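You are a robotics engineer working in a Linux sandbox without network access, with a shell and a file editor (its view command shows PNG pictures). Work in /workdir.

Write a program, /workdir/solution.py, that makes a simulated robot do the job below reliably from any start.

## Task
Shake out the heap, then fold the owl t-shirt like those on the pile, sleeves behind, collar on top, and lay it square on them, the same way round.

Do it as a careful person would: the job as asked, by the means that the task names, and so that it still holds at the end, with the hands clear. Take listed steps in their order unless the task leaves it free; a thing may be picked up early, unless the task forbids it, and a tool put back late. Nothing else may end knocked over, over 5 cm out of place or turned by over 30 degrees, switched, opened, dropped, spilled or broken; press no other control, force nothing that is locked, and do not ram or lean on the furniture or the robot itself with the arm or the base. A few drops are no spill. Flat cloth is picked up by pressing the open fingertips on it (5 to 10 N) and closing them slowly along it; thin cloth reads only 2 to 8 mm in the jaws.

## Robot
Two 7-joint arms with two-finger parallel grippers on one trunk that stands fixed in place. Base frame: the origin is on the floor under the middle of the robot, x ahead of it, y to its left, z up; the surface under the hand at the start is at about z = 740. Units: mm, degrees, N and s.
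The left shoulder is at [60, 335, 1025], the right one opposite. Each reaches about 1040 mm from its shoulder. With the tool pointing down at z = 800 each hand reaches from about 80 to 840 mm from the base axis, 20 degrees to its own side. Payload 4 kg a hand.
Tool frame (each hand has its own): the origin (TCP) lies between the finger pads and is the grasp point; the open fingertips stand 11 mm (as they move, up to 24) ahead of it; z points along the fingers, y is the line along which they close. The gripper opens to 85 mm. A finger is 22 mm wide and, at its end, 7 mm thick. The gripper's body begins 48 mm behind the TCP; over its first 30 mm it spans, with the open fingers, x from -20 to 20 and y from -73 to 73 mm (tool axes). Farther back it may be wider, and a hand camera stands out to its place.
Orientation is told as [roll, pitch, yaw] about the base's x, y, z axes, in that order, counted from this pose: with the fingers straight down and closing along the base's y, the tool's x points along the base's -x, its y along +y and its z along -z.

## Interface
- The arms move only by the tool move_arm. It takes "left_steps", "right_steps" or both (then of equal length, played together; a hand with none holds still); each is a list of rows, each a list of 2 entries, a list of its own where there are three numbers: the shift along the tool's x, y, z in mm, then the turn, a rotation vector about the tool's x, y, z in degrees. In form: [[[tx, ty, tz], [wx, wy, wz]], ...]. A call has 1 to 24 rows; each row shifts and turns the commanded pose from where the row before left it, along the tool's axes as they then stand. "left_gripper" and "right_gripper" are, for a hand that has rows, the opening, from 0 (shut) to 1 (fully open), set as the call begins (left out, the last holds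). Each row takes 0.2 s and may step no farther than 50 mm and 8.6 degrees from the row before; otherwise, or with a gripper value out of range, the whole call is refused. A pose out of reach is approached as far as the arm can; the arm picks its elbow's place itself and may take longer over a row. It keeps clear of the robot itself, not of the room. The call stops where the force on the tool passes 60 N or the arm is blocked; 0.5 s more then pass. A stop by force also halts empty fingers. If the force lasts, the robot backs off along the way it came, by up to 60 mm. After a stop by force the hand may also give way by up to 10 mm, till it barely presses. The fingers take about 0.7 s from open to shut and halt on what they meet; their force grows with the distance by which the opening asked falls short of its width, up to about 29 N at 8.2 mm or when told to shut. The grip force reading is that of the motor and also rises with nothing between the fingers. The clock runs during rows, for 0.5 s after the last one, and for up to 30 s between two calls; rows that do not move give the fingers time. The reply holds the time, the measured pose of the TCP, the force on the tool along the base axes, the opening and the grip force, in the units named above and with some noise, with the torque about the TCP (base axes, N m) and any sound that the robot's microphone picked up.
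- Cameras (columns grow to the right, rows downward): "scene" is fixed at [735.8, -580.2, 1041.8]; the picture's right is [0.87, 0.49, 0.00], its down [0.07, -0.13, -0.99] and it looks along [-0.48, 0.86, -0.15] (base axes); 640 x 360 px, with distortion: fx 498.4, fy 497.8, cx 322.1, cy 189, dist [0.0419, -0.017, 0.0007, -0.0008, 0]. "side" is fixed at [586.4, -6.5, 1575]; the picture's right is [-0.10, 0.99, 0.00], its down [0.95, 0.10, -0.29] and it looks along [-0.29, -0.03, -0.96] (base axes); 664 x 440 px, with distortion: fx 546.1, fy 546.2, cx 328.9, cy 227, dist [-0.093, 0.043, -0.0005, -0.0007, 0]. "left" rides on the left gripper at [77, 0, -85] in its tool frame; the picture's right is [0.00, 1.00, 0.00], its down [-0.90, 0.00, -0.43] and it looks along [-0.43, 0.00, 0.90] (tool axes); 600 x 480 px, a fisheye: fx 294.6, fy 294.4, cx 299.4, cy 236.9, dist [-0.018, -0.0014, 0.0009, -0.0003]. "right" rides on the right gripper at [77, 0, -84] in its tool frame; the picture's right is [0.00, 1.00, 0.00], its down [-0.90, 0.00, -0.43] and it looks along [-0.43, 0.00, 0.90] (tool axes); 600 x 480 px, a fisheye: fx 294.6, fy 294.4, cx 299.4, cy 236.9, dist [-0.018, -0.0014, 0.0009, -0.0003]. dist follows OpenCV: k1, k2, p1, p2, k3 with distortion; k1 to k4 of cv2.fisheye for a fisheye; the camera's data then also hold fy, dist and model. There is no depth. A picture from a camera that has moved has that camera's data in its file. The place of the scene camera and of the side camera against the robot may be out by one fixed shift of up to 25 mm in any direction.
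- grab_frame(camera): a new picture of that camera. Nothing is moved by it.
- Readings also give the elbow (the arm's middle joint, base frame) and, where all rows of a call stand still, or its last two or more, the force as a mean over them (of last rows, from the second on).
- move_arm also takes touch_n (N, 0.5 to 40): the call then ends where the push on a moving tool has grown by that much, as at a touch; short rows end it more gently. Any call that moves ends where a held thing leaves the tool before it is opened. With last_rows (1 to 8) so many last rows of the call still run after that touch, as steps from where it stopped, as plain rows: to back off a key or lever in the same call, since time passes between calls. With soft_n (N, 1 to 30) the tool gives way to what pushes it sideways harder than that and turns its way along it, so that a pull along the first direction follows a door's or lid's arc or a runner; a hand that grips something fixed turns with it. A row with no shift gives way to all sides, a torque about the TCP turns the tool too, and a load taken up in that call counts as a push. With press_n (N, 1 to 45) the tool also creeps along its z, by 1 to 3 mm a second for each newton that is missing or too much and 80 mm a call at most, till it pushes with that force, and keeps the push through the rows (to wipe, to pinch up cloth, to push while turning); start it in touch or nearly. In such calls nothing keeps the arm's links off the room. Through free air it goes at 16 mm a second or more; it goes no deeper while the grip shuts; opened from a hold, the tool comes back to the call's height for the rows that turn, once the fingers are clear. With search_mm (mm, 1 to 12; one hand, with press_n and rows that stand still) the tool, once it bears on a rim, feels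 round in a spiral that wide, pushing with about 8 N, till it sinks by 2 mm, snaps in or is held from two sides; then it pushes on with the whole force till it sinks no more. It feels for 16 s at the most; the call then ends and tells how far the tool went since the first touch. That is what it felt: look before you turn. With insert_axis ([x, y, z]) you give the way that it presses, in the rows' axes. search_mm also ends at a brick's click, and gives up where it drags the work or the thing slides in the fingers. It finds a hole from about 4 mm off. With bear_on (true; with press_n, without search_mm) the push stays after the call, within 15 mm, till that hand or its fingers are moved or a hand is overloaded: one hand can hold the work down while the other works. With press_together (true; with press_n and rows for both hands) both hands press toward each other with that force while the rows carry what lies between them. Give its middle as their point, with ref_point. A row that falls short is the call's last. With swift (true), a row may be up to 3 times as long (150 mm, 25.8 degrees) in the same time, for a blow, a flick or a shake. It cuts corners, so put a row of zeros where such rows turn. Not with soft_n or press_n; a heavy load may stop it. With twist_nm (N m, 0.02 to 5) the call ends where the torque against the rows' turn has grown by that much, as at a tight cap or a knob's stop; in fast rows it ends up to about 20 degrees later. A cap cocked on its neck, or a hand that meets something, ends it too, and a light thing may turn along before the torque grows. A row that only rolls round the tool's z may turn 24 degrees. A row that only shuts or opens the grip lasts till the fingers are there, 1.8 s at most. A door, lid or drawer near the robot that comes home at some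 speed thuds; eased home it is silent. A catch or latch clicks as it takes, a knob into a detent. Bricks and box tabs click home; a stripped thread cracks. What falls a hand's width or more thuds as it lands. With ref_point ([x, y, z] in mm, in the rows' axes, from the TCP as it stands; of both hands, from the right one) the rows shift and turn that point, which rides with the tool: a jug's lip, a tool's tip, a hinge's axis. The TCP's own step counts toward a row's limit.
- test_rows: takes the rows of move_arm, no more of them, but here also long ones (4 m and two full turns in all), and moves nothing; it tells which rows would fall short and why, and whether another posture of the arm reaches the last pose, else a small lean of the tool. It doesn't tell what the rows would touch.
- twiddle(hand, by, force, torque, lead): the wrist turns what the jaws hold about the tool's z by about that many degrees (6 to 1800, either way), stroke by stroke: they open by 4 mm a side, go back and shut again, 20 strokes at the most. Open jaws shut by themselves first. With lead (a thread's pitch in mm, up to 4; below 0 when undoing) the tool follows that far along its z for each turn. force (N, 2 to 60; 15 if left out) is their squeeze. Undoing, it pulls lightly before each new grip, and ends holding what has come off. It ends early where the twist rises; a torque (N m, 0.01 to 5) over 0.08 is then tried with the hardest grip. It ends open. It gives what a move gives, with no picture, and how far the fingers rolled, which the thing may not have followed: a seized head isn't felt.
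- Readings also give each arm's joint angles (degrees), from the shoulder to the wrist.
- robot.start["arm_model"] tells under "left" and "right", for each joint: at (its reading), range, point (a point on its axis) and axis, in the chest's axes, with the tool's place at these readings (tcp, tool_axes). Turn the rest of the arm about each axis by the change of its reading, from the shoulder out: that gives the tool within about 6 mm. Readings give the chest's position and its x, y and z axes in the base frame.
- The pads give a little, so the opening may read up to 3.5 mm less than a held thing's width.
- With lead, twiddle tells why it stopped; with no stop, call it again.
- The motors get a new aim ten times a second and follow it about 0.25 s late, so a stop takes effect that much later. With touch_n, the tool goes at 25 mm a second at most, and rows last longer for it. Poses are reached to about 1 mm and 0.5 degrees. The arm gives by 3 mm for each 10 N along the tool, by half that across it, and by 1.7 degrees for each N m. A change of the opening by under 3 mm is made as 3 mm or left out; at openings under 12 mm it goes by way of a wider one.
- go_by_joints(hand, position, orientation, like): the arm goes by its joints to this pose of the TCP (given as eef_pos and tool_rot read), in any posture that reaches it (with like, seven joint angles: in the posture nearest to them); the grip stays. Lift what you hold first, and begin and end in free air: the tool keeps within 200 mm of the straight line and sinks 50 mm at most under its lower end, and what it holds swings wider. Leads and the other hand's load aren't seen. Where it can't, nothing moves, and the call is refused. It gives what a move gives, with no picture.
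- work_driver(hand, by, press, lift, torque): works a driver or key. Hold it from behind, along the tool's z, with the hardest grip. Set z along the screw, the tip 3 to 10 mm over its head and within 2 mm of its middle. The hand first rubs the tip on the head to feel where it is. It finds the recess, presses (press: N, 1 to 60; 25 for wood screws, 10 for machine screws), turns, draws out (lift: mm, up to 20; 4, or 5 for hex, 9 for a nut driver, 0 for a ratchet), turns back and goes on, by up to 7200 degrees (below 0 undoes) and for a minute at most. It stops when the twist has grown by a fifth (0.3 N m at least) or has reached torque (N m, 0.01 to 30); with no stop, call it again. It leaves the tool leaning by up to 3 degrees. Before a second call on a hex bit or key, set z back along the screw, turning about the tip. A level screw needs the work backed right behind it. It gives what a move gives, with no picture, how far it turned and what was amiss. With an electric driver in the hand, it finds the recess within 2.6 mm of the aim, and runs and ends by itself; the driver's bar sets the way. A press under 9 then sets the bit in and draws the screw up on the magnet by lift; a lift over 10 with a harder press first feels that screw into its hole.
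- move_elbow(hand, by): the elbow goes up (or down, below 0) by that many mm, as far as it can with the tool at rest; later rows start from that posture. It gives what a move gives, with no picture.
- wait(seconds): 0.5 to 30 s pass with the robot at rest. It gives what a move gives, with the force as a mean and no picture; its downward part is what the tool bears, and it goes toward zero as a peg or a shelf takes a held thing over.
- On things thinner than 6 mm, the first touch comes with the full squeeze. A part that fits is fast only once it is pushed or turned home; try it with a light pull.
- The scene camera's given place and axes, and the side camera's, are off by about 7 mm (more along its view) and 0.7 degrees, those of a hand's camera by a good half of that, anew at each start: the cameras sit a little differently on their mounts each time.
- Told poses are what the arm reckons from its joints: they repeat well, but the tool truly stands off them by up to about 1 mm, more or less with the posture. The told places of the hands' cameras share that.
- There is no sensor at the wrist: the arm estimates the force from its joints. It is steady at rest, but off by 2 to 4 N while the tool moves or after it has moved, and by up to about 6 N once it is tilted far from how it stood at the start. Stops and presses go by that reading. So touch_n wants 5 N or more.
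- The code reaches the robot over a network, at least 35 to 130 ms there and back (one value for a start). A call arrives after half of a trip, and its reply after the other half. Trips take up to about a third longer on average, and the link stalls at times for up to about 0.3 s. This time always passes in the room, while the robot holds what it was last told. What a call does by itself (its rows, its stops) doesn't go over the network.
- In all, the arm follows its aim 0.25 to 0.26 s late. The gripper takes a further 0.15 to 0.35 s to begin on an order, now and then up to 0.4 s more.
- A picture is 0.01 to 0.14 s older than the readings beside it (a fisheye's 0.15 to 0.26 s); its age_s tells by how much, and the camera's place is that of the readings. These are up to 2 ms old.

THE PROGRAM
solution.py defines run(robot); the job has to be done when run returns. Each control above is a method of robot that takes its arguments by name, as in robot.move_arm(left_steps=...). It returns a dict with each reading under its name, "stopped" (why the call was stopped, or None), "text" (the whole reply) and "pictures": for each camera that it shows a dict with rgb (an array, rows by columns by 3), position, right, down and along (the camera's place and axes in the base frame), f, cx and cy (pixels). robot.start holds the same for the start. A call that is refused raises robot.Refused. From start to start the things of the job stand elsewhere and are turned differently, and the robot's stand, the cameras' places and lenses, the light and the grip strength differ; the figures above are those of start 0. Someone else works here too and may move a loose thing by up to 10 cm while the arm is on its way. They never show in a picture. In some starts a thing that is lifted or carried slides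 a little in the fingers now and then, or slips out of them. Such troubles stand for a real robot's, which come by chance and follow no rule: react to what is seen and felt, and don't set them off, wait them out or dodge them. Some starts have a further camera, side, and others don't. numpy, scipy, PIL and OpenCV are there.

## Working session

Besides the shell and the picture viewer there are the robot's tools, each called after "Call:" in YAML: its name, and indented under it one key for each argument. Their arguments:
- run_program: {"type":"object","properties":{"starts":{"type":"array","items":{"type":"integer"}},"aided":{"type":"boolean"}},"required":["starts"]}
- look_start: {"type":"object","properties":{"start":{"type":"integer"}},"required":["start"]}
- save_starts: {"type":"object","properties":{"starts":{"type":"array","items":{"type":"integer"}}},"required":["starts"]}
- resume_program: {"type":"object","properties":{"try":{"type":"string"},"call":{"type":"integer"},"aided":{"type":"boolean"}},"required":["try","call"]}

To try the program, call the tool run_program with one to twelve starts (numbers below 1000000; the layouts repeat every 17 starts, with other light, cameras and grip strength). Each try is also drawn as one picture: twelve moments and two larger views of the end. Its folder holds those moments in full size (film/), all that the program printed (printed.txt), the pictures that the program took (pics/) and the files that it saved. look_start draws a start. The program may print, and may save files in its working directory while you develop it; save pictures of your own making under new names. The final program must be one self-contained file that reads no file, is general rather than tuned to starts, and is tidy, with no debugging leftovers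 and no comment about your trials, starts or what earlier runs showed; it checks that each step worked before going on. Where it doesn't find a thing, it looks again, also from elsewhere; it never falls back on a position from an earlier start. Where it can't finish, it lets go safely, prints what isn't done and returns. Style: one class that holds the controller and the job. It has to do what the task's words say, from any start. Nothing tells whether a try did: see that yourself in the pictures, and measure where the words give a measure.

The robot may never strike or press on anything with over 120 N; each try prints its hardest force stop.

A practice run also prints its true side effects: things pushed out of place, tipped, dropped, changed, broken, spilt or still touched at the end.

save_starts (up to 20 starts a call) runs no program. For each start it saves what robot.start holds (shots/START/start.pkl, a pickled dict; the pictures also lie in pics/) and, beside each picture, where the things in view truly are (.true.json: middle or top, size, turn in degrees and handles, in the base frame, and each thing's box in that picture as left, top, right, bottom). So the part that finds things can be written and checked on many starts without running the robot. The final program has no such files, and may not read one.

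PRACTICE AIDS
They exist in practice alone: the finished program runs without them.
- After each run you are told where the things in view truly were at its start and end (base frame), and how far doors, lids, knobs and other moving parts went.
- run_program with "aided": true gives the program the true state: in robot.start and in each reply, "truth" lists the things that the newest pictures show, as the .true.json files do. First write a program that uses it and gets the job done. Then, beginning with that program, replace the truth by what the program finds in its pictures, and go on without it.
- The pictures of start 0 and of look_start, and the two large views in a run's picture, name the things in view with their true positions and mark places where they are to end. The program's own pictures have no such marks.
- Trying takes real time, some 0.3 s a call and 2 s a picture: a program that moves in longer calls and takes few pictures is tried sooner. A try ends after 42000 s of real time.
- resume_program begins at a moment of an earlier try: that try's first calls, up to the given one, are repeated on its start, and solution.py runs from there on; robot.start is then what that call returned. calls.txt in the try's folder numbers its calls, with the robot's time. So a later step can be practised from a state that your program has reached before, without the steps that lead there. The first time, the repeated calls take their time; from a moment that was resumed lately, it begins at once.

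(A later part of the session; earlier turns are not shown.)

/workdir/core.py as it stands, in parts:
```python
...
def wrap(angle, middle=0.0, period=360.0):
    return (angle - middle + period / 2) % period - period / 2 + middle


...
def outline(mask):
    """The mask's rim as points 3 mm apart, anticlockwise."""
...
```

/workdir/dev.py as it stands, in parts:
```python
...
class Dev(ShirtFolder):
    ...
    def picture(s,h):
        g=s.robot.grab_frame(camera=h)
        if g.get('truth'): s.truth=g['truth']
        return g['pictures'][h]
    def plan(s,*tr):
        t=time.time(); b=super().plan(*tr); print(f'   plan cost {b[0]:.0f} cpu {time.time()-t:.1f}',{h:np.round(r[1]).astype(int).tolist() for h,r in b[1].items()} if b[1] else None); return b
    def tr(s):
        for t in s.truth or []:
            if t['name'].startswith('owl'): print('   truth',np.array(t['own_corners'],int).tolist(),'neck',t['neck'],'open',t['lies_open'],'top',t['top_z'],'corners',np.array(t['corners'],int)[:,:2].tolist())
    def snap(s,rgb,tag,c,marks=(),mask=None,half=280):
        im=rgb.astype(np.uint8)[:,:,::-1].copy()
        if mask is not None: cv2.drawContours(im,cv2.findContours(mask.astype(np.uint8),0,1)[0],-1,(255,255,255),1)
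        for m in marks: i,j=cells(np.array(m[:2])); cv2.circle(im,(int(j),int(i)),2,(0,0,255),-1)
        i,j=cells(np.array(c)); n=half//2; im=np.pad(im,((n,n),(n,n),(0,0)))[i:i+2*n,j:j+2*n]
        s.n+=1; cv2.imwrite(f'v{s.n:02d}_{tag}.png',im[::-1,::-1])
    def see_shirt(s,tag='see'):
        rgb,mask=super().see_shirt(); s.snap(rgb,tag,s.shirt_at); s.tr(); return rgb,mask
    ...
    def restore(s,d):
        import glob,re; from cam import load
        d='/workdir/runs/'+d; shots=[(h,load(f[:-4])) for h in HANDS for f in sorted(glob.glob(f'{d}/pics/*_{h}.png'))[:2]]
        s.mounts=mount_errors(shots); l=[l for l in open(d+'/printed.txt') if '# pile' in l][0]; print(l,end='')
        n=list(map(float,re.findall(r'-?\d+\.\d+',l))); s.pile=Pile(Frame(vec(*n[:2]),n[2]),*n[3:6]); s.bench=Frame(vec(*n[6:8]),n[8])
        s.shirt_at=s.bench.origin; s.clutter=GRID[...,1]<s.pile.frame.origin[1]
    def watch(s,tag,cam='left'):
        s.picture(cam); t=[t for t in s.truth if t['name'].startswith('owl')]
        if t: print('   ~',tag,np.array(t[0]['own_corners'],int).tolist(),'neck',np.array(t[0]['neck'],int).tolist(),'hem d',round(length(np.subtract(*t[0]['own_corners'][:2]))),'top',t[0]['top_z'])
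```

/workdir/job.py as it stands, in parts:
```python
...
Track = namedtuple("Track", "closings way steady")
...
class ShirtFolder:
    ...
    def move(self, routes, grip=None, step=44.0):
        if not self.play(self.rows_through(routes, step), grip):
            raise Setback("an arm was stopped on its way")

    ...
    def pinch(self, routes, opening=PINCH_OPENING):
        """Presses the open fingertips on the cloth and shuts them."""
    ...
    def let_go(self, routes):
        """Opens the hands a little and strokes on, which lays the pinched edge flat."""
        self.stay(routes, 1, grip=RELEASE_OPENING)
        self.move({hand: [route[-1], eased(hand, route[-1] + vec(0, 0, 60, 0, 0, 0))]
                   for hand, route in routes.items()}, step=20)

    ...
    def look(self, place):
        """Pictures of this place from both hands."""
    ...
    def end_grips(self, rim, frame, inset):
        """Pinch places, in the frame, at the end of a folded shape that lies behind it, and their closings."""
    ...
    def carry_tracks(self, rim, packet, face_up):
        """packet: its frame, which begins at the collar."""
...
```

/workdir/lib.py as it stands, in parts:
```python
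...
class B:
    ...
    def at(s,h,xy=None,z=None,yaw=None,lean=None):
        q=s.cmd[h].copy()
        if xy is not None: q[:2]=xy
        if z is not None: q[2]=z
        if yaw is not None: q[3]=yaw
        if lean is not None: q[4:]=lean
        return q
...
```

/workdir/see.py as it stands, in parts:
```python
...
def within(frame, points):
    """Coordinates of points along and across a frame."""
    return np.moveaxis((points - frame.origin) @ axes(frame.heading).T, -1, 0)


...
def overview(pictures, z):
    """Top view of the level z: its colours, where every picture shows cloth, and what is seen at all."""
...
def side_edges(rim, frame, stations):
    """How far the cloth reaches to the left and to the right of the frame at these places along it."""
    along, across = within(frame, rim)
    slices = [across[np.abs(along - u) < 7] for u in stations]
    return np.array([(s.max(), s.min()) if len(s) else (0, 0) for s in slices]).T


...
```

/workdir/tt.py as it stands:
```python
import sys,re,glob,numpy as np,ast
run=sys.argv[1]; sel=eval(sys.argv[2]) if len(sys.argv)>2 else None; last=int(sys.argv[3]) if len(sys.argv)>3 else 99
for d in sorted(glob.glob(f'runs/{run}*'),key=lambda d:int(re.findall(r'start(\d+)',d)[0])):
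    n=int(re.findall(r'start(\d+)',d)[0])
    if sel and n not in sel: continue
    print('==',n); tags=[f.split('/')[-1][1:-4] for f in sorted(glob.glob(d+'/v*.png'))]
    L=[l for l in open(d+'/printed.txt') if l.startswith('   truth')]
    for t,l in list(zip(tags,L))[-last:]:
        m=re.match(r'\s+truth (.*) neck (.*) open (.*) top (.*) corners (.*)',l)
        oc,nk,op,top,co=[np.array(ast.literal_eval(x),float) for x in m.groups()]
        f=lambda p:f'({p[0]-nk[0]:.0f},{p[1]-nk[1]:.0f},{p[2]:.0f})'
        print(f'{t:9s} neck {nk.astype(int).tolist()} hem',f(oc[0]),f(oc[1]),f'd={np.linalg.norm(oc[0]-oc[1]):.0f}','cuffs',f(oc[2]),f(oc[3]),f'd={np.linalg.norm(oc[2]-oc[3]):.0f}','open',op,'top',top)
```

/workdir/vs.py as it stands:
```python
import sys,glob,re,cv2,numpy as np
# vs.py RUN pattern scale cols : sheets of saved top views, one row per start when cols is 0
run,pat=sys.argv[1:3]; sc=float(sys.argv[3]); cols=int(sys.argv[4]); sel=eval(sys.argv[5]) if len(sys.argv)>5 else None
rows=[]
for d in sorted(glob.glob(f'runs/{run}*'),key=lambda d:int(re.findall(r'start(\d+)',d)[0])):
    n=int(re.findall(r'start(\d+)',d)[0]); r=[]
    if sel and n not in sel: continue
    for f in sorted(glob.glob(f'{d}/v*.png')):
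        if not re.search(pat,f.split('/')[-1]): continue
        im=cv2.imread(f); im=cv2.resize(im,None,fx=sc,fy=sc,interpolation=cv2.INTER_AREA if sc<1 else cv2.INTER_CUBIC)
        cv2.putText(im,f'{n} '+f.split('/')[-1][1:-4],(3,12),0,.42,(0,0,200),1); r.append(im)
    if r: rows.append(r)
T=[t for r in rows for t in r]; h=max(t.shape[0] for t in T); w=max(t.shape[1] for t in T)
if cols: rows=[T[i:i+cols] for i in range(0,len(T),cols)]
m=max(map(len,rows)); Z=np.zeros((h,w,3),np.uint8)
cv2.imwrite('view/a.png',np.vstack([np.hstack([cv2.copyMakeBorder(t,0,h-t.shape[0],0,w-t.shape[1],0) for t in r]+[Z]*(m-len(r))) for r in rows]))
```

View /workdir/view/a.png

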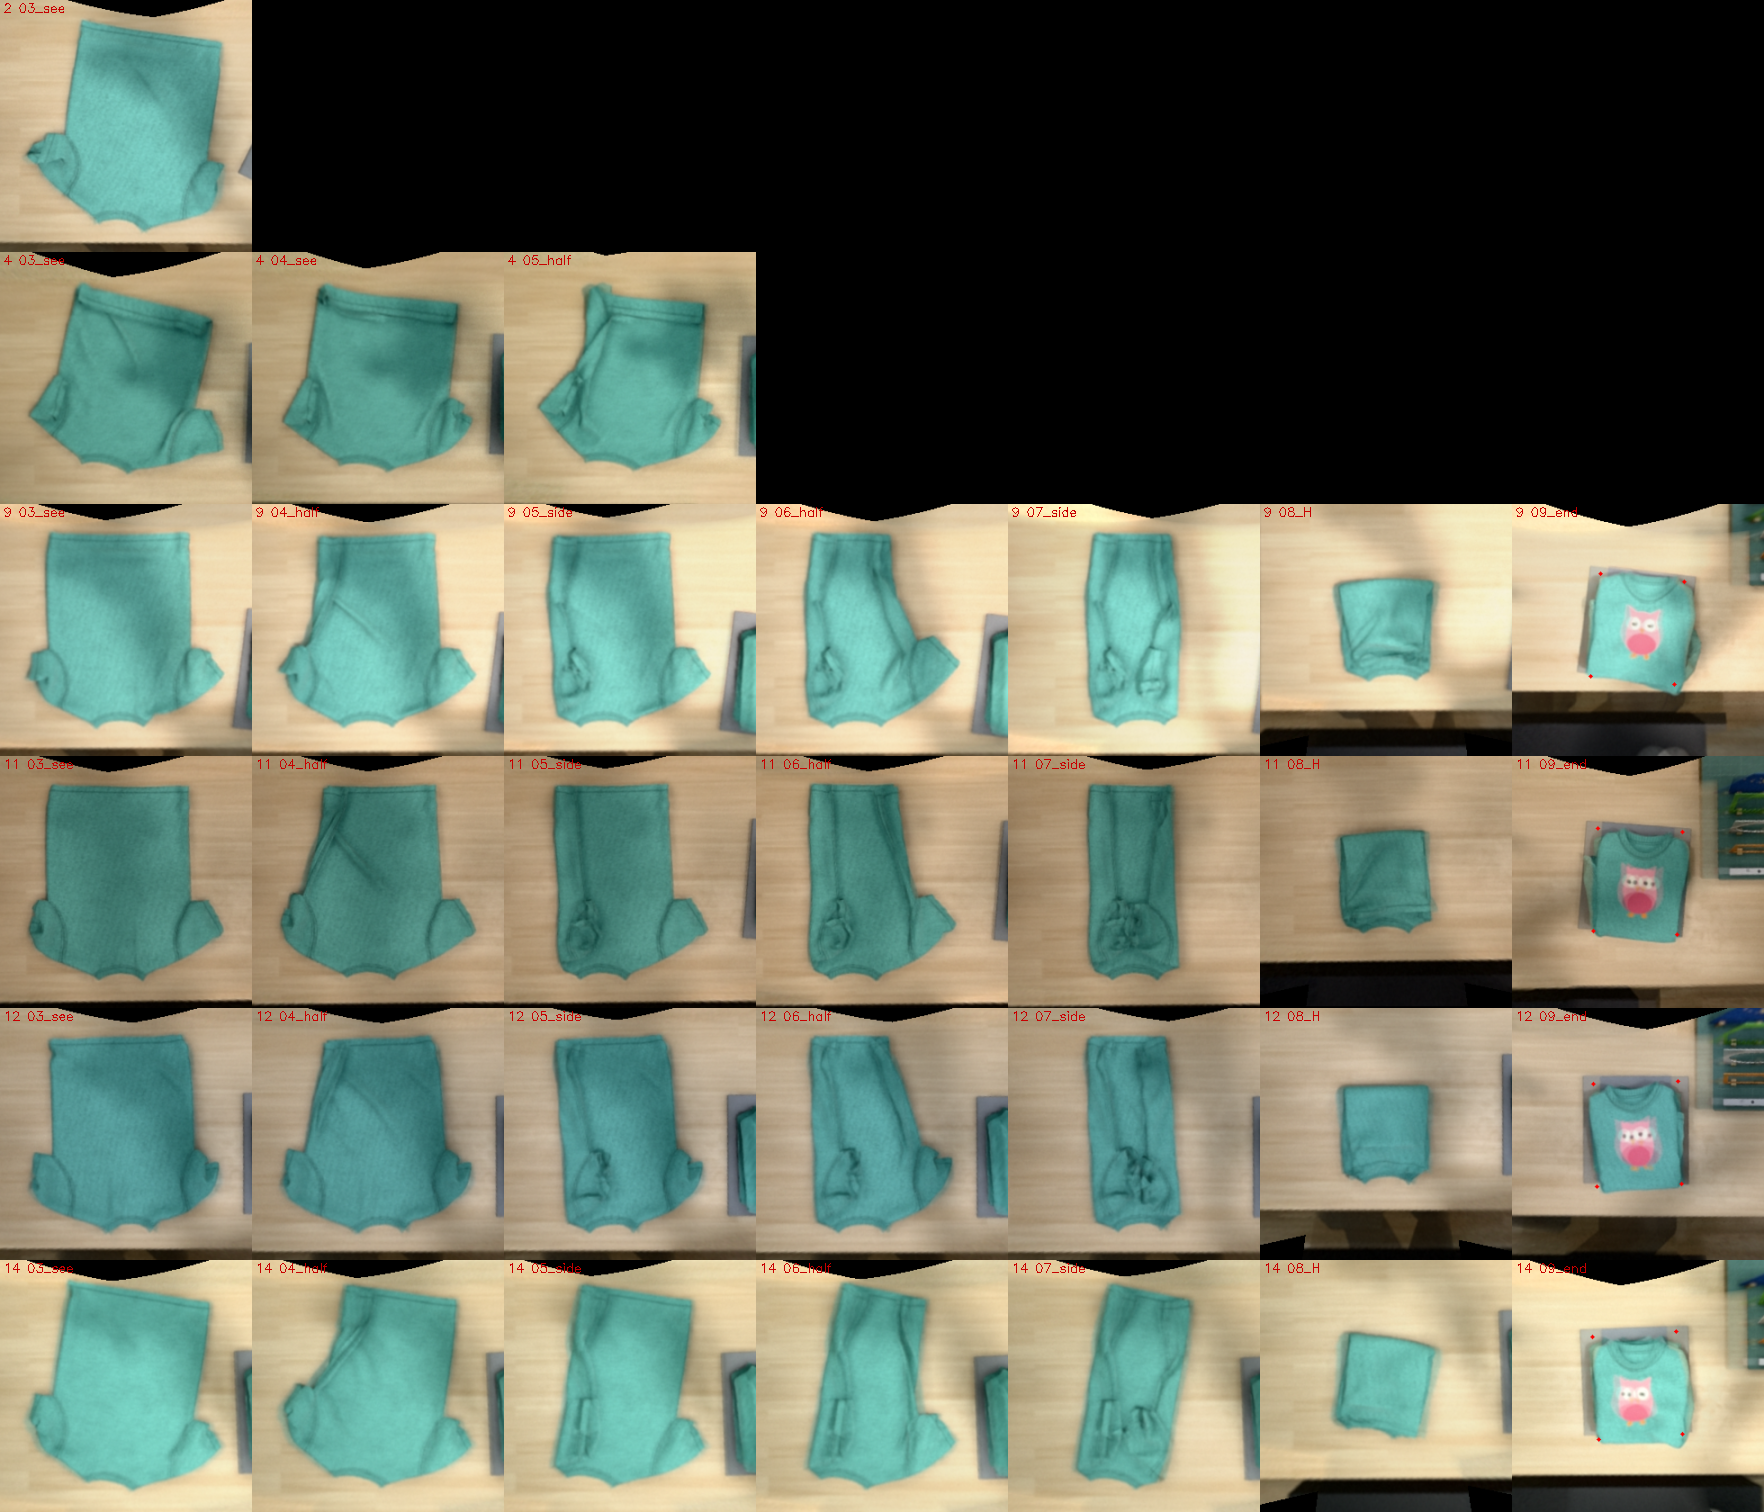

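```bash
cd /workdir && ls runs | tr '\n' ' '; ls runs/010_start12 runs/007* | head -80; grep -h "truth" runs/010_start12/printed.txt | tail -1; grep -h truth runs/010_start14/printed.txt | tail -1; cat lib.py; tail -c 2500 runs/010_start12/printed.txt | head -5; grep -n "carry" runs/010_start12/printed.txt | tail -12 | cut -c1-260
```

```text
002_start0 003_start0 003_start12 003_start16 003_start9 004_start0 004_start10 004_start11 004_start12 004_start13 004_start16 004_start2 004_start3 004_start5 004_start7 004_start8 004_start9 005_start0 005_start10 005_start11 005_start12 005_start13 005_start14 005_start16 005_start2 005_start5 005_start7 005_start8 005_start9 006_start0 006_start1 006_start10 006_start11 006_start12 006_start14 006_start16 006_start2 006_start4 006_start6 006_start7 006_start9 007_start0 007_start1 007_start10 007_start11 007_start12 007_start14 007_start16 007_start2 007_start4 007_start6 007_start7 007_start9 008_start0 008_start1 008_start10 008_start11 008_start12 008_start14 008_start16 008_start2 008_start4 008_start6 008_start7 008_start9 009_start14 010_start0 010_start1 010_start10 010_start11 010_start12 010_start14 010_start16 010_start2 010_start4 010_start6 010_start7 010_start9 runs/007_start0:
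calls.txt
film
film.png
pics
printed.txt
solution.py
v01_see.png
v02_see.png
v03_see.png
v04_side.png
v05_side.png
v06_Hc.png
v07_end.png

runs/007_start1:
calls.txt
film
film.png
pics
printed.txt
solution.py
v01_see.png
v02_see.png
v03_see.png
v04_half.png
v05_side.png
v06_half.png
v07_side.png
v08_Hc.png
v09_end.png

runs/007_start10:
calls.txt
film
film.png
pics
printed.txt
solution.py
v01_see.png
v02_see.png
v03_see.png
v04_side.png
v05_side.png
v06_Sc.png
v07_end.png

runs/007_start11:
calls.txt
film
film.png
pics
printed.txt
solution.py
v01_see.png
v02_see.png
v03_see.png
v04_see.png
v05_half.png
v06_side.png
v07_half.png
v08_side.png
v09_Hf.png
v10_end.png

runs/007_start12:
calls.txt
film
film.png
pics
printed.txt
solution.py
v01_see.png
v02_see.png
v03_see.png
v04_see.png
v05_see.png
v06_side.png
v07_side.png
v08_Sf.png
   truth [[556, -232, 795], [557, -344, 796], [529, -342, 798], [524, -302, 793]] neck [604.0, -293.0, 789.0] open 0.3 top 821.0 corners [[375, -228], [390, -399], [601, -383], [587, -197]]
   truth [[485, -57, 791], [439, -222, 759], [421, -128, 796], [417, -63, 798]] neck [518.0, -117.0, 789.0] open 0.32 top 825.0 corners [[300, -38], [289, -217], [503, -216], [513, -28]]
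import time, os, sys, json
import numpy as np
from scipy.spatial.transform import Rotation as Rot
R0=np.diag([-1.,1,-1])
H=('left','right')
SH={'left':np.array([60,335,1025.]),'right':np.array([60,-335,1025.])}
def rpy(r,p,y): return Rot.from_euler('xyz',[r,p,y],degrees=True).as_matrix()@R0
def V(*a): return np.array(a,float)
def ang(v): return np.degrees(np.arctan2(v[1],v[0]))
def uv(a): return V(np.cos(np.radians(a)),np.sin(np.radians(a)))
def wrap(a,c=0,per=360): return (a-c+per/2)%per-per/2+c
# pose: x,y,z,yaw,lean_x,lean_y
def P(xy,z,yaw,lean=(0,0)): return V(xy[0],xy[1],z,yaw,lean[0],lean[1])
def rot(q): return Rot.from_rotvec([q[5],-q[4],0],degrees=True).as_matrix()@rpy(0,0,q[3])
def unrot(p,R,near):
    z=R[:,2]; a=np.degrees(np.arccos(np.clip(-z[2],-1,1))); l=z[:2]/(np.hypot(*z[:2])+1e-12)*a
    Y=Rot.from_rotvec([l[1],-l[0],0],degrees=True).as_matrix().T@R@R0
    return V(*p,wrap(ang(Y[:,0]),near),*l)
def strain(h,q):
    """mm by which the wrist is beyond comfortable reach, and wrist bend with the elbow up"""
    z=rot(q)[:,2]; w=q[:3]-310*z-SH[h]; d=np.linalg.norm(w)
    dd=np.clip(d,250,733); u=w/d; up=V(0,0,1)-u*u[2]; up/=np.linalg.norm(up)
    a=(421**2-314.5**2+dd*dd)/(2*dd); e=u*a+up*np.sqrt(max(421**2-a*a,0)); f=u*dd-e
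    return d, np.degrees(np.arccos(np.clip(f@z/314.5,-1,1)))
def ok(h,q):
    d,b=strain(h,q); return 270<d<715 and b<108
def autolean(h,q,axis=None,maxl=75):
    q=q.copy()
    if ok(h,q): return q
    r=q[:2]-SH[h][:2]; r/=np.linalg.norm(r)
    if axis is not None: r=axis*np.sign(axis@r)
    base=q[4:].copy()
    for l in range(2,maxl,2):
        q[4:]=base+r*l
        if ok(h,q): break
    return q
class B:
    def __init__(s,robot):
        s.r=robot; s.last=robot.start; s.t0=time.time(); s.truth=robot.start.get('truth')
        if 'left_eef_pos' not in s.last: s.last=robot.wait(seconds=0.5)
        s.cmd={h:s.pose(h) for h in H}
    def pose(s,h):
        p=np.array(s.last[h+'_eef_pos']); R=rpy(*s.last[h+'_tool_rot']); q7=s.last[h+'_joint angles'][6]
        return unrot(p,R,180+ang(p-310*R[:,2]-SH[h])+(q7 if h=='right' else -q7))
    def shirt(s): return [t for t in s.truth if t['name'].startswith('owl')][0]
    def rep(s,tag=''):
        L=s.last
        if L.get('truth'): s.truth=L['truth']
        o=f"[{tag}] t={L['t']} real={time.time()-s.t0:.0f}"
        for h in H: o+=f" | {h[0]} {np.round(s.pose(h)).astype(int).tolist()} F{L[h+'_wrist_force']} w{L[h+'_width']} g{L[h+'_finger_force']}"
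        print(o)
        for l in L['text'].split('\n'):
            if any(k in l for k in('reach','stop','sound','left the','short','slip','clear')): print('     !',l[:250],L['left_joint angles'],L['right_joint angles'])
        sys.stdout.flush()
    def tr(s):
        try:
            t=s.shirt(); print('   truth',np.array(t['own_corners'],int).tolist(),'neck',t['neck'],'open',t['lies_open'],'top',t['top_z'],flush=True)
        except Exception as e: print('no truth')
    def pic(s,*cs):
        out=[]
        for c in cs:
            g=s.r.grab_frame(camera=c); out.append(g['pictures'][c])
            if g.get('truth'): s.truth=g['truth']
        return out
    def play(s,paths,tag='',grip=None,**kw):
        n=len(next(iter(paths.values()))); i=0; fails=0
        while i<n:
            a=dict(kw)
            for h,path in paths.items():
                p=s.cmd[h]; rows=[]
                for q in path[i:i+24]:
                    R=rot(p); rows.append([(R.T@(q-p)[:3]).tolist(),Rot.from_matrix(R.T@rot(q)).as_rotvec(degrees=True).tolist()]); p=q
                a[h+'_steps']=rows; s.cmd[h]=p
                if grip is not None: a[h+'_gripper']=(grip[h] if isinstance(grip,dict) else grip)/85
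            s.last=s.r.move_arm(**a); s.rep(tag); i+=24
            short='out of reach' in s.last['text']
            if s.last['stopped'] or short:
                for h in paths: s.cmd[h]=s.pose(h)
                return False
            if 'press_n' in kw:
                for h in paths: s.cmd[h]=s.pose(h)
        return True
    def go(s,tag='',step=48,turn=8.4,n=1,hold=0,lean=True,**kw):
        W={h:kw.pop(h) for h in H if h in kw}
        W={h:(w if isinstance(w,list) else [w]) for h,w in W.items()}
        paths={h:[] for h in W}; cur=dict(s.cmd)
        for k in range(len(next(iter(W.values())))):
            m=n; seg={}
            for h in W:
                p=cur[h]; q=autolean(h,W[h][k]) if lean else W[h][k]; seg[h]=(p,q); cur[h]=q
                m=max(m,np.linalg.norm((q-p)[:3])/step,np.linalg.norm((q-p)[3:])/turn)
            m=int(np.ceil(m-1e-6))
            while True:
                new={h:[p+(q-p)*j/m for j in range(m+1)] for h,(p,q) in seg.items()}
                if max(np.degrees(Rot.from_matrix(rot(a).T@rot(b)).magnitude()) for w in new.values() for a,b in zip(w,w[1:]))<=turn+.1: break
                m+=1
            for h in W: paths[h]+=new[h][1:]
        for h in W: paths[h]+=[paths[h][-1]]*hold
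        return s.play(paths,tag,**kw)
    def still(s,hands,n,tag='',**kw): return s.play({h:[s.cmd[h]]*n for h in hands},tag,**kw)
    def at(s,h,xy=None,z=None,yaw=None,lean=None):
        q=s.cmd[h].copy()
        if xy is not None: q[:2]=xy
        if z is not None: q[2]=z
        if yaw is not None: q[3]=yaw
        if lean is not None: q[4:]=lean
        return q
IDS={(435,147):0,(540,65):1,(466,281):2,(507,195):3,(475,506):4,(525,138):5,(489,572):6,(430,164):7,(440,133):8,(477,260):9,(458,292):10,(455,63):11,(482,251):12,(443,123):13,(449,436):14,(543,24):15,(541,278):16}
def layout(robot):
    p=robot.start['left_eef_pos']; return IDS[min(IDS,key=lambda k:np.hypot(k[0]-p[0],k[1]-p[1]))]
EDGE={0:(290,370),1:(395,165),2:(240,520),3:(345,410),4:(395,660),5:(345,320),6:(245,915),7:(345,415),8:(190,365),9:(240,410),10:(195,475),11:(195,315),12:(295,465),13:(245,370),14:(190,570),15:(190,265),16:(245,470)}
                                                                                                                                                                                                                                                                                                                                                                                                                                                                                                                                                                                                                                                                                                                                                                                                                                                                                                                                                                                                                                                                                                                                                                                                                                                                                                                                                                                                                                                                                                                                      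                                                                                                                                                                                                                                                                                                                                                                                                                                                                                                                                                                                                                                                                                                                                                                                                                                                                                                                                                                                                                                                             
110:run>fold_hem_up>carry>move t=199.5 real=1214 | r [430, 0, 767, 252, 7, 20] F[1.6, 1.2, 1.0] w3.2 j6 10 e-7 | l [410, 143, 766, 274, 1, -9] F[0.7, -0.6, 0.9] w3.2 j6 25 e0
111:fold_hem_up>carry>let_go>stay t=200.7 real=1228 | r [430, 0, 768, 252, 7, 20] F[1.3, 0.6, 0.4] w24.4 j6 10 e-7 | l [410, 143, 766, 274, 1, -9] F[0.6, -0.3, 0.7] w24.0 j6 25 e0
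112:fold_hem_up>carry>let_go>move t=202.5 real=1242 | r [397, -1, 837, 252, 7, 20] F[0.5, -1.0, -1.2] w24.4 j6 18 e-5 | l [378, 140, 836, 274, 1, -9] F[1.5, -0.1, -0.5] w24.4 j6 35 e-0
118:carry>pinch>travel>move t=211.5 real=1249 | l [560, 150, 862, 94, 2, -33] F[-0.5, -2.8, 1.6] w40.8 j6 46 e-8 | r [563, -4, 855, 94, 0, -1] F[2.5, -2.8, 0.5] w40.4 j6 69 e-4
119:run>carry>pinch>move t=212.5 real=1250 | r [563, -5, 800, 94, 0, -1] F[2.8, -0.8, 1.7] w40.4 j6 62 e-4 | l [561, 151, 807, 94, 3, -33] F[-0.1, -1.3, 1.1] w40.8 j6 39 e-12
120:run>carry>pinch t=215.3 real=1266 | r [564, -5, 747, 94, 0, -1] F[1.5, -0.2, 3.6] w40.8 j6 56 e-4 | l [560, 151, 753, 94, 2, -33] F[0.1, -2.4, 3.8] w40.8 j6 33 e-15
121:run>carry>pinch>move t=216.1 real=1277 | r [564, -5, 747, 94, 0, -1] F[1.1, -1.2, 4.9] w40.8 j6 56 e-4 | l [560, 151, 751, 94, 2, -33] F[0.2, -2.4, 4.9] w40.8 j6 33 e-14
122:run>carry>pinch>move t=216.9 real=1288 | r [564, -5, 746, 94, 0, -1] F[0.4, -1.5, 7.2] w40.8 j6 56 e-3 | l [560, 151, 750, 94, 2, -33] F[0.0, -2.4, 6.4] w40.8 j6 33 e-15
123:run>carry>pinch>stay t=218.4 real=1312 | r [565, -5, 748, 94, 0, 0] F[-0.1, -1.0, 11.2] w6.0 j6 56 e-2 | l [561, 151, 751, 94, 3, -33] F[0.1, -2.5, 6.9] w6.0 j6 33 e-15
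124:run>carry>move t=227.0 real=1422 | r [414, -386, 808, 92, 0, -1] F[2.9, -0.1, 1.5] w5.6 j6 35 e-3 | l [405, -233, 809, 92, 2, -33] F[2.0, -2.0, 3.7] w6.0 j6 16 e-11
125:run>carry>let_go>stay t=228.4 real=1439 | r [414, -386, 809, 92, 0, -1] F[2.2, -0.1, 1.0] w23.6 j6 35 e-3 | l [404, -233, 807, 92, 1, -33] F[1.1, -1.5, 1.4] w24.0 j6 17 e-13
126:run>carry>let_go>move t=230.4 real=1452 | r [369, -387, 872, 92, 0, -1] F[1.5, -0.7, -1.0] w23.6 j6 44 e-2 | l [360, -235, 871, 92, 1, -33] F[-0.1, -0.8, 0.4] w24.0 j6 21 e-8
```

```bash
cd /workdir && python vs.py 007 'Hc|Sc|Hf|Sf|end' 1.0 6; cat runs/007_start0/solution.py | head -60; grep -c . runs/007_start0/printed.txt; for i in 0 1 10 14 2; do echo == $i; grep -E "stay|SETB" runs/007_start$i/printed.txt | tail -3 | cut -c1-230; done; python tt.py 007 "[0,1,2,7,9,10,11,12,14,16]" 2
```

```text
import sys; sys.path.insert(0,'/workdir')
from dev import *
def run(robot):
    s=Dev(robot); L=layout(robot)
    side,kind,s.DRAG={0:(2,'Hc',10),1:(1,'Hc',0),4:(0,'Hc',10),6:(1,'Hc',10),12:(2,'Sf',10),16:(2,'Hf',10),9:(1,'Sf',10),2:(0,'Sc',10),10:(2,'Sc',10),7:(2,'Hc',40),11:(0,'Hf',40),14:(2,'Sf',40)}.get(L,(2,'Hc',10))
    try:
        s.survey(); print('pile',s.pile,'bench',s.bench,'heap',s.shirt_at)
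        mask,hem,body,long=s.spread(); print('flat',hem,body,long); flat=mask
        for sd in (-1,1):
            us=((16,10),(long-100,16))
            tr=[s.side_track(mask,body,u,sd,108,l) for u,l in us]
            if side==2: s.carry(*tr)
            else:
                s.carry(tr[side]); rgb,mask=s.see_shirt('half')
                u,l=us[1-side]; rim=outline(mask); a,b=within(body,rim)
                if side: p=within(body,hem_corners(rim,body)[sd<0])+vec(16,-sd*10)
                else: k=np.argmax(np.where(np.abs(a-u)<30,sd*b-.3*np.abs(a-u),0)); p=vec(a[k],b[k]-sd*10)
                e=within(body,tr[1-side].way[-1][0]); print('second',p,e)
                if sd*p[1]>105: s.carry(s.over(body,p,e,(90,70,110,50,130),.42*abs(p[1]-e[1]),l))
            rgb,mask=s.see_shirt('side')
        rim=outline(mask); u,v=within(body,rim)
        print('strip',[(round(v[np.abs(u-k)<8].max()),round(v[np.abs(u-k)<8].min())) for k in (30,130,230,330)],u.min(),u.max())
        c,h,l,w=folded_box(mask,body.heading); box=Frame(c,h); print('box',c,h,l,w)
        up=kind[0]=='S'; e=1 if up else -1
        s.carry(*[s.over(box,p,(-e*(l/2-(45 if up else 60)),p[1]),cl,165,26) for p,cl in s.end_corners(mask,box,e)])
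        rgb,mask=s.see_shirt(kind)
        c,h,l,w=folded_box(mask,h+180*up); pk=Frame(c,h); print('packet',c,h,l,w)
        routes=s.plan(*s.carry_tracks(mask,pk,l,1 if kind[1]=='c' else -1,up))[1]
        s.pinch(routes,50); s.picture('left'); s.picture('right')
        s.move({h:r[2:7] for h,r in routes.items()},step=35); s.picture('scene')
        s.move({h:r[7:] for h,r in routes.items()},step=30); s.picture('left'); s.picture('right')
        s.let_go(routes,50)
        pics=s.look(s.pile.frame.origin); rgb,mask,seen=overview(pics,s.pile.top+15)
        s.snap(rgb,'end',s.pile.frame.origin,[at(s.pile.frame,a*114,b*94) for a in (1,-1) for b in (1,-1)]); s.tr()
    except Setback as e:
        print('SETBACK',e); s.picture('scene')
    print('\n'*3+' '*3000)
113
== 0
run>pinch>stay t=160.2 real=2279 | r [408, -73, 744, 94, 0, 0] F[1.6, -1.3, 9.6] w3.3 g28.7 | l [396, 127, 743, 95, 2, -9] F[1.7, -0.9, 9.4] w3.5 g28.4
run>let_go>stay t=170.3 real=2559 | r [611, -407, 804, 101, 0, -1] F[-0.9, 0.1, 1.7] w50.4 g0.1 | l [575, -207, 798, 103, 2, -9] F[-0.2, 0.0, -0.1] w49.9 g0.0
run>look>stay t=177.2 real=2596 | l [482, -147, 1141, 181, 0, -22] F[-1.2, -0.2, 0.9] w85.1 g0.2 | r [453, -453, 1164, 180, 3, 16] F[-0.8, 0.0, 0.5] w85.1 g0.2
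== 1
run>pinch>stay t=226.0 real=2812 | r [486, -180, 746, 80, 1, 0] F[2.6, -0.5, 9.5] w3.4 g39.0 | l [515, 32, 743, 215, 0, 0] F[0.0, -0.8, 2.9] w1.9 g11.4
run>let_go>stay t=239.5 real=2922 | r [620, -724, 802, 78, 0, 0] F[0.9, 1.0, -1.7] w49.8 g0.1 | l [662, -508, 825, 213, 39, -60] F[1.0, 2.4, -1.2] w50.2 g0.0
run>look>stay t=247.2 real=2939 | l [437, -375, 1104, 180, 12, -32] F[0.5, -1.3, 0.3] w84.7 g0.0 | r [431, -669, 1168, 180, 12, 8] F[2.1, 0.0, -0.9] w85.1 g0.0
== 10
run>pinch>stay t=166.1 real=2388 | l [698, 153, 743, 75, 0, 1] F[-2.1, 2.2, 8.7] w2.4 g36.3 | r [667, -56, 744, 75, 0, 0] F[-1.0, 0.3, 8.7] w3.1 g36.4
run>let_go>stay t=178.3 real=2673 | l [442, -131, 792, 93, 0, 1] F[-0.8, 2.1, 0.7] w49.7 g0.0 | r [474, -338, 798, 93, 0, 0] F[0.3, -0.6, -0.3] w49.7 g0.0
run>look>stay t=183.9 real=2701 | l [344, -88, 1148, 180, 0, -19] F[0.8, 2.1, 1.9] w85.2 g0.0 | r [340, -393, 1155, 180, 0, 20] F[-0.3, 0.7, -1.2] w85.2 g0.1
== 14
run>see_shirt>look>stay t=134.5 real=1795 | l [447, 328, 1155, 180, 0, -19] F[-1.4, -1.8, -1.2] w85.1 g0.1 | r [449, 22, 1155, 180, 0, 20] F[0.7, 1.0, -0.6] w84.8 g0.1
run>carry>pinch>stay t=144.6 real=1925 | r [290, 169, 744, 262, 2, 8] F[1.0, 0.1, 7.6] w3.6 g29.9 | l [312, 330, 745, 262, -2, -19] F[1.7, -0.9, 7.6] w0.0 g23.1
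SETBACK there is no cloth in the left hand
== 2
run>pinch>stay t=203.4 real=2390 | l [743, 193, 744, 255, -5, -17] F[-3.4, 0.6, 7.5] w3.2 g27.5 | r [674, -32, 742, 256, 0, 0] F[-3.2, -0.3, 8.2] w3.6 g27.7
run>let_go>stay t=213.6 real=2642 | l [596, -165, 803, 246, -7, -16] F[-1.5, 0.2, 0.9] w49.6 g0.1 | r [488, -376, 805, 246, 0, 0] F[-0.1, -1.5, 0.4] w50.0 g0.0
run>look>stay t=219.2 real=2651 | l [430, -84, 1152, 180, 0, -20] F[-0.9, -0.3, 0.0] w85.1 g0.1 | r [427, -386, 1157, 180, 0, 19] F[-0.5, -1.7, -0.7] w85.1 g0.0
== 0
06_Hc     neck [379, 28, 742] hem (2,76,748) (19,-88,763) d=166 cuffs (116,7,747) (94,86,762) d=83 open 0.31 top 778.0
07_end    neck [379, -168, 742] hem (209,-51,816) (253,-226,803) d=181 cuffs (48,-84,791) (110,-28,765) d=87 open 0.42 top 823.0
== 1
08_Hc     neck [482, -85, 742] hem (26,125,743) (-7,-95,742) d=222 cuffs (92,-37,754) (114,17,755) d=58 open 0.33 top 779.0
09_end    neck [402, -443, 742] hem (263,-55,757) (226,-317,767) d=265 cuffs (21,-107,757) (70,-41,784) d=87 open 0.5 top 827.0
== 2
08_Sc     neck [716, 84, 747] hem (27,79,753) (-40,-133,752) d=222 cuffs (-81,-58,744) (-104,92,745) d=152 open 0.34 top 779.0
09_end    neck [358, -32, 746] hem (250,-167,795) (148,-350,749) d=214 cuffs (-20,-104,741) (112,-52,776) d=146 open 0.49 top 839.0
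== 7
06_Hc     neck [420, 10, 742] hem (57,112,775) (59,-117,767) d=229 cuffs (112,-35,762) (125,36,748) d=74 open 0.34 top 795.0
07_end    neck [367, -258, 742] hem (201,28,748) (300,-178,789) d=232 cuffs (29,-130,770) (104,-36,789) d=122 open 0.43 top 830.0
== 9
08_Sf     neck [761, 120, 742] hem (-34,82,750) (-37,-107,742) d=189 cuffs (-101,27,745) (-92,69,746) d=43 open 0.33 top 780.0
09_end    neck [491, -301, 789] hem (-9,93,797) (-35,-91,742) d=194 cuffs (-48,-22,792) (-67,95,793) d=119 open 0.34 top 817.0
== 10
06_Sc     neck [688, 45, 746] hem (33,65,757) (-14,-95,757) d=167 cuffs (-103,-32,753) (-94,138,750) d=170 open 0.32 top 789.0
07_end    neck [372, -139, 776] hem (-35,-211,744) (116,-191,804) d=164 cuffs (-58,-126,813) (-46,4,749) d=145 open 0.22 top 877.0
== 11
09_Hf     neck [292, -8, 742] hem (-1,70,749) (8,-84,762) d=155 cuffs (96,-22,749) (107,27,747) d=50 open 0.3 top 783.0
10_end    neck [550, -453, 789] hem (-21,116,790) (-37,-95,781) d=212 cuffs (-106,-11,806) (-97,37,801) d=49 open 0.32 top 822.0
== 12
08_Sf     neck [778, 62, 751] hem (-1,75,750) (22,-112,750) d=188 cuffs (-110,-56,745) (-140,45,757) d=106 open 0.3 top 778.0
09_end    neck [586, -316, 803] hem (10,100,792) (15,-89,763) d=191 cuffs (-35,-60,799) (-122,81,803) d=166 open 0.33 top 833.0
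== 14
04_side   neck [286, 259, 742] hem (422,40,746) (389,-197,752) d=239 cuffs (64,-244,742) (116,20,758) d=270 open 0.72 top 774.0
05_side   neck [287, 248, 742] hem (421,53,744) (395,-133,771) d=190 cuffs (94,-7,759) (120,39,759) d=53 open 0.54 top 781.0
== 16
06_Hf     neck [327, 77, 742] hem (16,72,766) (44,-76,765) d=151 cuffs (113,-12,749) (104,89,751) d=101 open 0.32 top 796.0
07_end    neck [569, -305, 789] hem (-72,106,778) (-84,-86,772) d=192 cuffs (-101,-26,807) (-110,77,805) d=103 open 0.33 top 825.0
```

View /workdir/view/a.png

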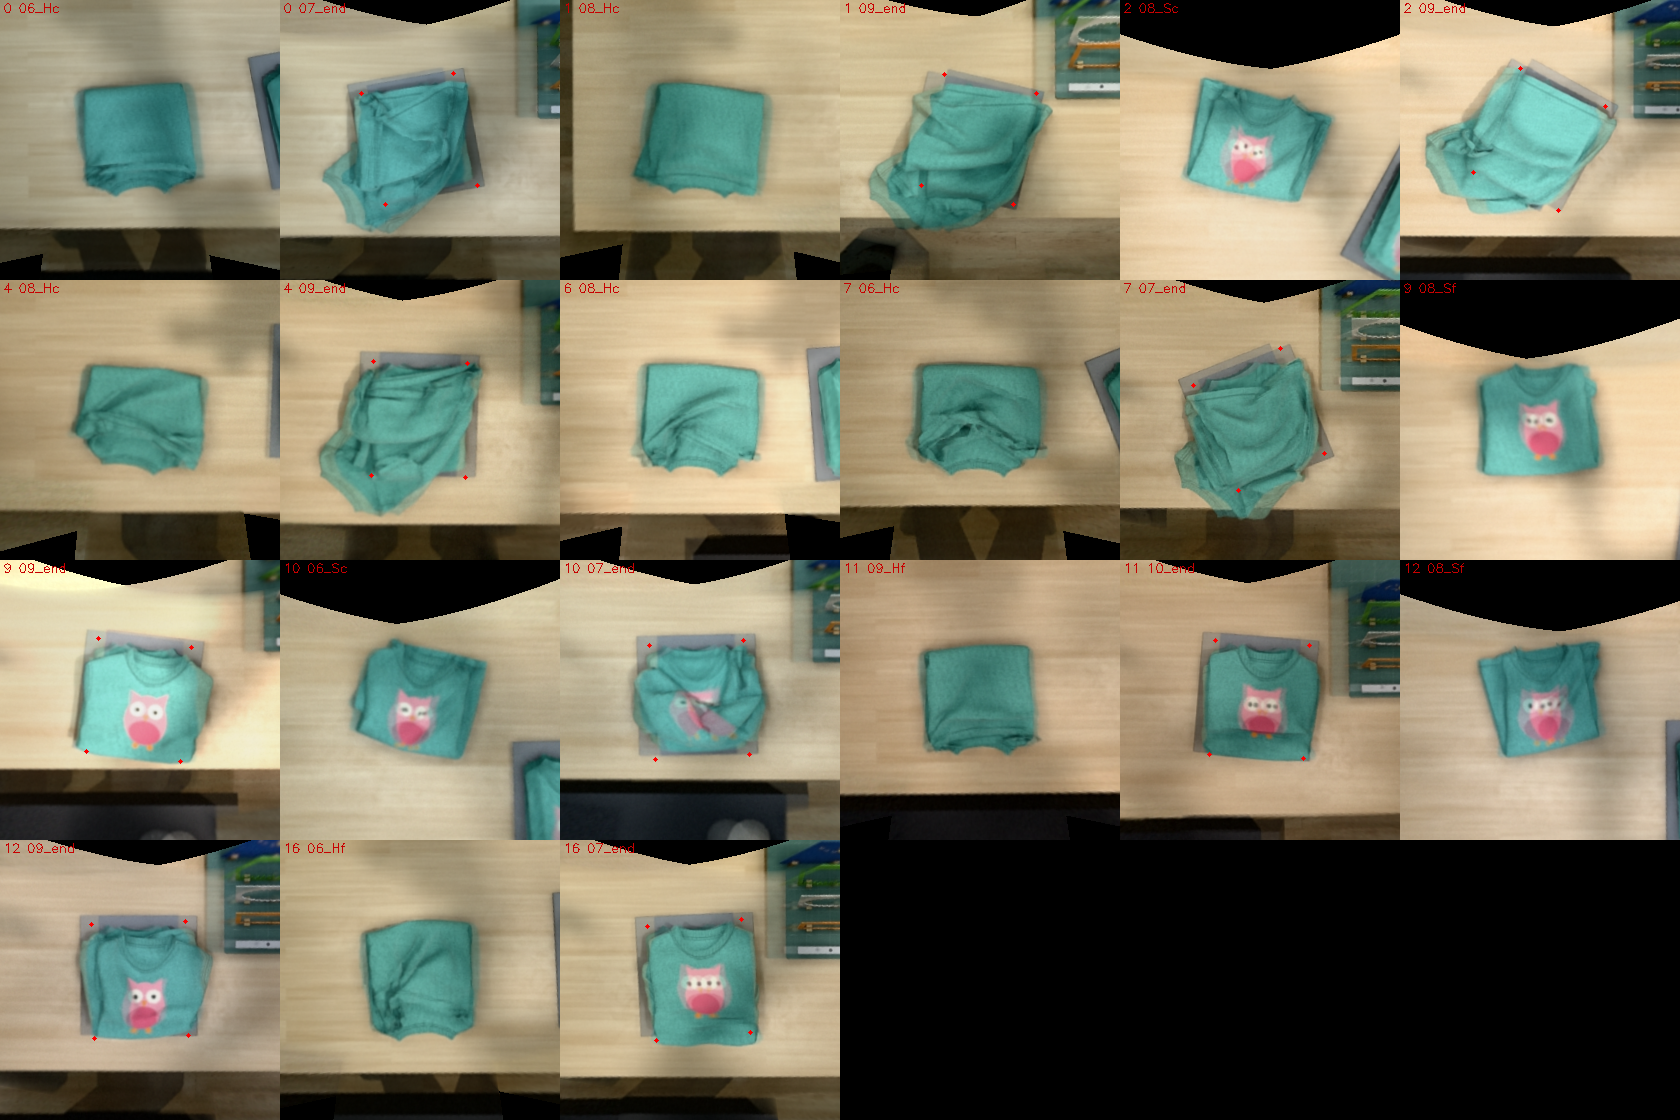

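```bash
cd /workdir && cat runs/009_start14/solution.py; grep -E '~|truth' runs/009_start14/printed.txt | cut -c1-200; for i in 0 7 10 16 1 11 12 9 14; do echo $i $(grep "pinch>stay" runs/010_start$i/printed.txt | tail -2 | grep -oE ' w[0-9.]+'); done; grep -n "" runs/010_start11/calls.txt | sed -n '95,150p' | cut -c1-130
```

```text
import sys; sys.path.insert(0,'/workdir')
from dev import *
def run(robot):
    s=Dev(robot); s.restore('008_start14')
    rgb,mask=s.see_shirt('H')
    c,h,l,w=folded_box(mask,180); pk=Frame(c,h); s.note('packet',c,h,l,w)
    routes=s.plan(*s.carry_tracks(mask,pk,l,False))[1]
    s.pinch(routes); s.watch('pinched')
    for k in range(2,9):
        s.move({h:r[k:k+1] for h,r in routes.items()},step=32); s.watch(k); s.picture('scene'); s.picture('right')
    s.move({h:r[9:10] for h,r in routes.items()},step=32)
    s.let_go(routes)
    pics=s.look(s.pile.frame.origin); s.watch('end')
    print('\n'*3+' '*3000)
   truth [[348, 272, 752], [353, 225, 749], [405, 212, 757], [403, 276, 750]] neck [303.0, 251.0, 742.0] open 0.29 top 786.0 corners [[300, 154], [498, 121], [518, 324], [297, 306]]
   ~ pinched [[359, 274, 751], [363, 221, 751], [412, 212, 755], [411, 277, 750]] neck [309, 251, 742] hem d 53 top 779.0
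   ~ 2 [[372, 268, 750], [376, 217, 748], [419, 208, 766], [421, 274, 758]] neck [322, 246, 742] hem d 51 top 866.0
   ~ 3 [[364, 302, 797], [356, 183, 809], [366, 205, 848], [372, 288, 838]] neck [384, 235, 746] hem d 120 top 982.0
   ~ 4 [[365, 304, 887], [355, 184, 899], [366, 207, 937], [374, 288, 927]] neck [394, 235, 836] hem d 121 top 1073.0
   ~ 5 [[550, -32, 887], [557, -159, 899], [563, -131, 934], [561, -49, 925]] neck [586, -99, 836] hem d 128 top 1073.0
   ~ 6 [[553, -33, 818], [559, -159, 830], [565, -131, 865], [563, -50, 856]] neck [590, -99, 767] hem d 127 top 1004.0
   ~ 7 [[499, -35, 793], [492, -166, 798], [489, -132, 798], [480, -55, 805]] neck [570, -102, 747] hem d 131 top 942.0
   ~ 8 [[486, -29, 793], [477, -175, 797], [480, -133, 800], [465, -59, 800]] neck [558, -111, 759] hem d 146 top 866.0
   ~ end [[478, -30, 795], [458, -175, 797], [456, -133, 800], [449, -60, 805]] neck [549, -116, 784] hem d 146 top 823.0
0 w2.9 w2.4 w5.3 w5.5
7 w2.8 w3.2 w6.0 w7.1
10 w2.9 w3.1 w5.3 w5.5
16 w3.2 w3.2 w6.0 w6.0
1 w4.9 w2.7 w6.8 w5.3
11 w3.2 w5.2 w7.2 w6.1
12 w3.2 w3.2 w6.0 w6.0
9 w3.5 w3.2 w3.5 w4.9
14 w3.9 w3.6 w6.7 w6.4
95:95 170.3 s grab_frame
96:96 175.1 s move_arm
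97:97 176.1 s move_arm
98:98 179.0 s move_arm
99:99 179.8 s move_arm
100:100 180.5 s move_arm
101:101 181.9 s move_arm
102:102 186.6 s move_arm
103:103 187.8 s move_arm
104:104 189.6 s move_arm
105:105 192.7 s move_arm
106:106 193.5 s move_arm
107:107 193.6 s grab_frame
108:108 193.7 s grab_frame
109:109 199.0 s move_arm
110:110 200.1 s move_arm
111:111 202.9 s move_arm
112:112 203.7 s move_arm
113:113 205.0 s move_arm
114:114 211.2 s move_arm
115:115 215.2 s move_arm
116:116 217.1 s move_arm
117:117 219.8 s move_arm
118:118 223.8 s move_arm
119:119 224.6 s move_arm
120:120 224.7 s grab_frame
121:121 224.7 s grab_frame
122:122 224.9 s grab_frame
```

```bash
cd /workdir && cat >> dev.py <<'EOF'
def pop_variant():
    import fcntl
    with open('/workdir/queue.txt','r+') as f:
        fcntl.flock(f,fcntl.LOCK_EX); L=f.read().split('\n'); f.seek(0); f.truncate(); f.write('\n'.join(L[1:]))
    print('VARIANT',L[0],time.strftime('%H:%M:%S')); return L[0]
def finish(s):
    pics=s.look(s.pile.frame.origin); rgb,mask,seen=overview(pics,s.pile.top+15)
    s.snap(rgb,'end',s.pile.frame.origin,[at(s.pile.frame,a*114,b*94) for a in (1,-1) for b in (1,-1)]); s.tr(); s.picture('scene')
    t=[t for t in s.truth if t['name'].startswith('owl')][0]; f=lambda p:np.round(within(s.pile.frame,np.array(p)[...,:2]).T).astype(int).tolist()
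    print('   END hem',f(t['own_corners'][:2]),'cuffs',f(t['own_corners'][2:]),'neck',f(t['neck']),'box',f(t['corners']),'top',t['top_z'])
EOF
cat > solution.py <<'EOF'
import sys; sys.path.insert(0,'/workdir')
from dev import *
def edge_tracks(s,rim,packet,deep,inset=22):
    turn = wrap(s.pile.frame.heading - packet.heading + 180)
    grips = s.end_grips(rim, packet, inset)
    hang = -np.mean([place[0] for place, _ in grips])
    top, tracks = s.pile.top - TABLE, []; far=s.pile.length/2
    for (u, v), closings in grips:
        way = [(at(packet, u + share * hang, v), height, 0) for share, height in
               ((0, 6), (0.15, 0.5 * hang), (0.6, hang + 10), (0.6, top + hang + 40))]
        h0=hang-30-deep
        way += [(at(s.pile.frame, u + hang + x, -v), top + height, turn) for x, height in
                ((far+45,hang+40),(far+30,hang-25),(far+10,h0),(far-60,h0-10),(-far+85,85),(-far+40,42),(-far+18,22),(-far-25,26))]
        tracks.append(Track(packet.heading + closings, way, True))
    return tracks
def run(robot):
    V=pop_variant(); s=Dev(robot); s.restore('010_start11')
    rim=outline(s.see_shirt('H')[1]); strip=Frame(vec(274,-2),180)
    pk=Frame(at(strip,within(strip,rim)[0].max(),side_edges(rim,strip,np.arange(-190,-50,20)).mean()),strip.heading)
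    if V=='base': tr=s.carry_tracks(rim,pk,False)
    if V=='edge': tr=edge_tracks(s,rim,pk,25)
    routes=s.plan(*tr)[1]; n=len(routes['left'])
    s.pinch(routes); s.watch('pinched')
    for a,b in ((2,5),(5,8),*[(k,k+1) for k in range(8,n-1)]):
        s.move({h:r[a:b] for h,r in routes.items()},step=32); s.watch(b,'scene')
    s.let_go(routes); finish(s)
    print('\n'*3+' '*3000)
EOF
printf 'base\nedge\n' > queue.txt; sed -n '114,122p' runs/010_start11/calls.txt; grep -n "let_go>move\|see_shirt>look>stay" runs/010_start11/printed.txt | tail -4 | cut -c1-80
```

```text
114 211.2 s move_arm
115 215.2 s move_arm
116 217.1 s move_arm
117 219.8 s move_arm
118 223.8 s move_arm
119 224.6 s move_arm
120 224.7 s grab_frame
121 224.7 s grab_frame
122 224.9 s grab_frame
97:run>see_shirt>look>stay t=170.2 real=961 | l [434, 92, 1153, 180, 0, -20] F[-
110:fold_hem_up>carry>let_go>move t=189.6 real=1123 | r [301, -71, 833, 91, 0, 0
112:run>see_shirt>look>stay t=193.5 real=1126 | l [435, 154, 1154, 180, 0, -20] 
123:run>carry>let_go>move t=219.8 real=1382 | r [305, -500, 865, 87, 0, 0] F[1.5
```

Call:
resume_program:
  try: "010_start11"
  call: 106
  aided: true

```text
start 11: the program ran to its end; ended at 228 s after 26 calls; force stops 0; side effects: none; picture: runs/011_start11/film.png
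truly, at the start (base frame, mm): owl t-shirt middle [506.0, -124.0, 772.0], its own corners (two of the hem, then the upper outer ends) [[584.0, -112.0, 741.0], [513.0, -127.0, 741.0], [447.0, -31.0, 741.0], [568.0, -196.0, 741.0]], the middle of its top edge [420.0, -110.0, 745.0], 21% lying open; folded t-shirt middle [458.0, -437.0, 777.0], turned -94.0 degrees; folded t-shirt middle [468.0, -438.0, 756.0], turned -97.0 degrees; pressing mat middle [464.0, -433.0, 743.0], turned -95.0 degrees; scalloped mount middle [574.0, -715.0, 799.0], turned -90.0 degrees; tree layer middle [526.0, -715.0, 799.0], turned -90.0 degrees; grass layer middle [625.0, -715.0, 799.0], turned -90.0 degrees; battery light bar middle [479.0, -715.0, 757.0], turned -90.0 degrees
truly, at the end (base frame, mm): owl t-shirt middle [427.0, -424.0, 801.0], its own corners (two of the hem, then the upper outer ends) [[495.0, -356.0, 796.0], [484.0, -499.0, 797.0], [491.0, -418.0, 796.0], [446.0, -375.0, 801.0]], the middle of its top edge [544.0, -427.0, 790.0], 31% lying open; folded t-shirt middle [458.0, -437.0, 777.0], turned -94.0 degrees
```

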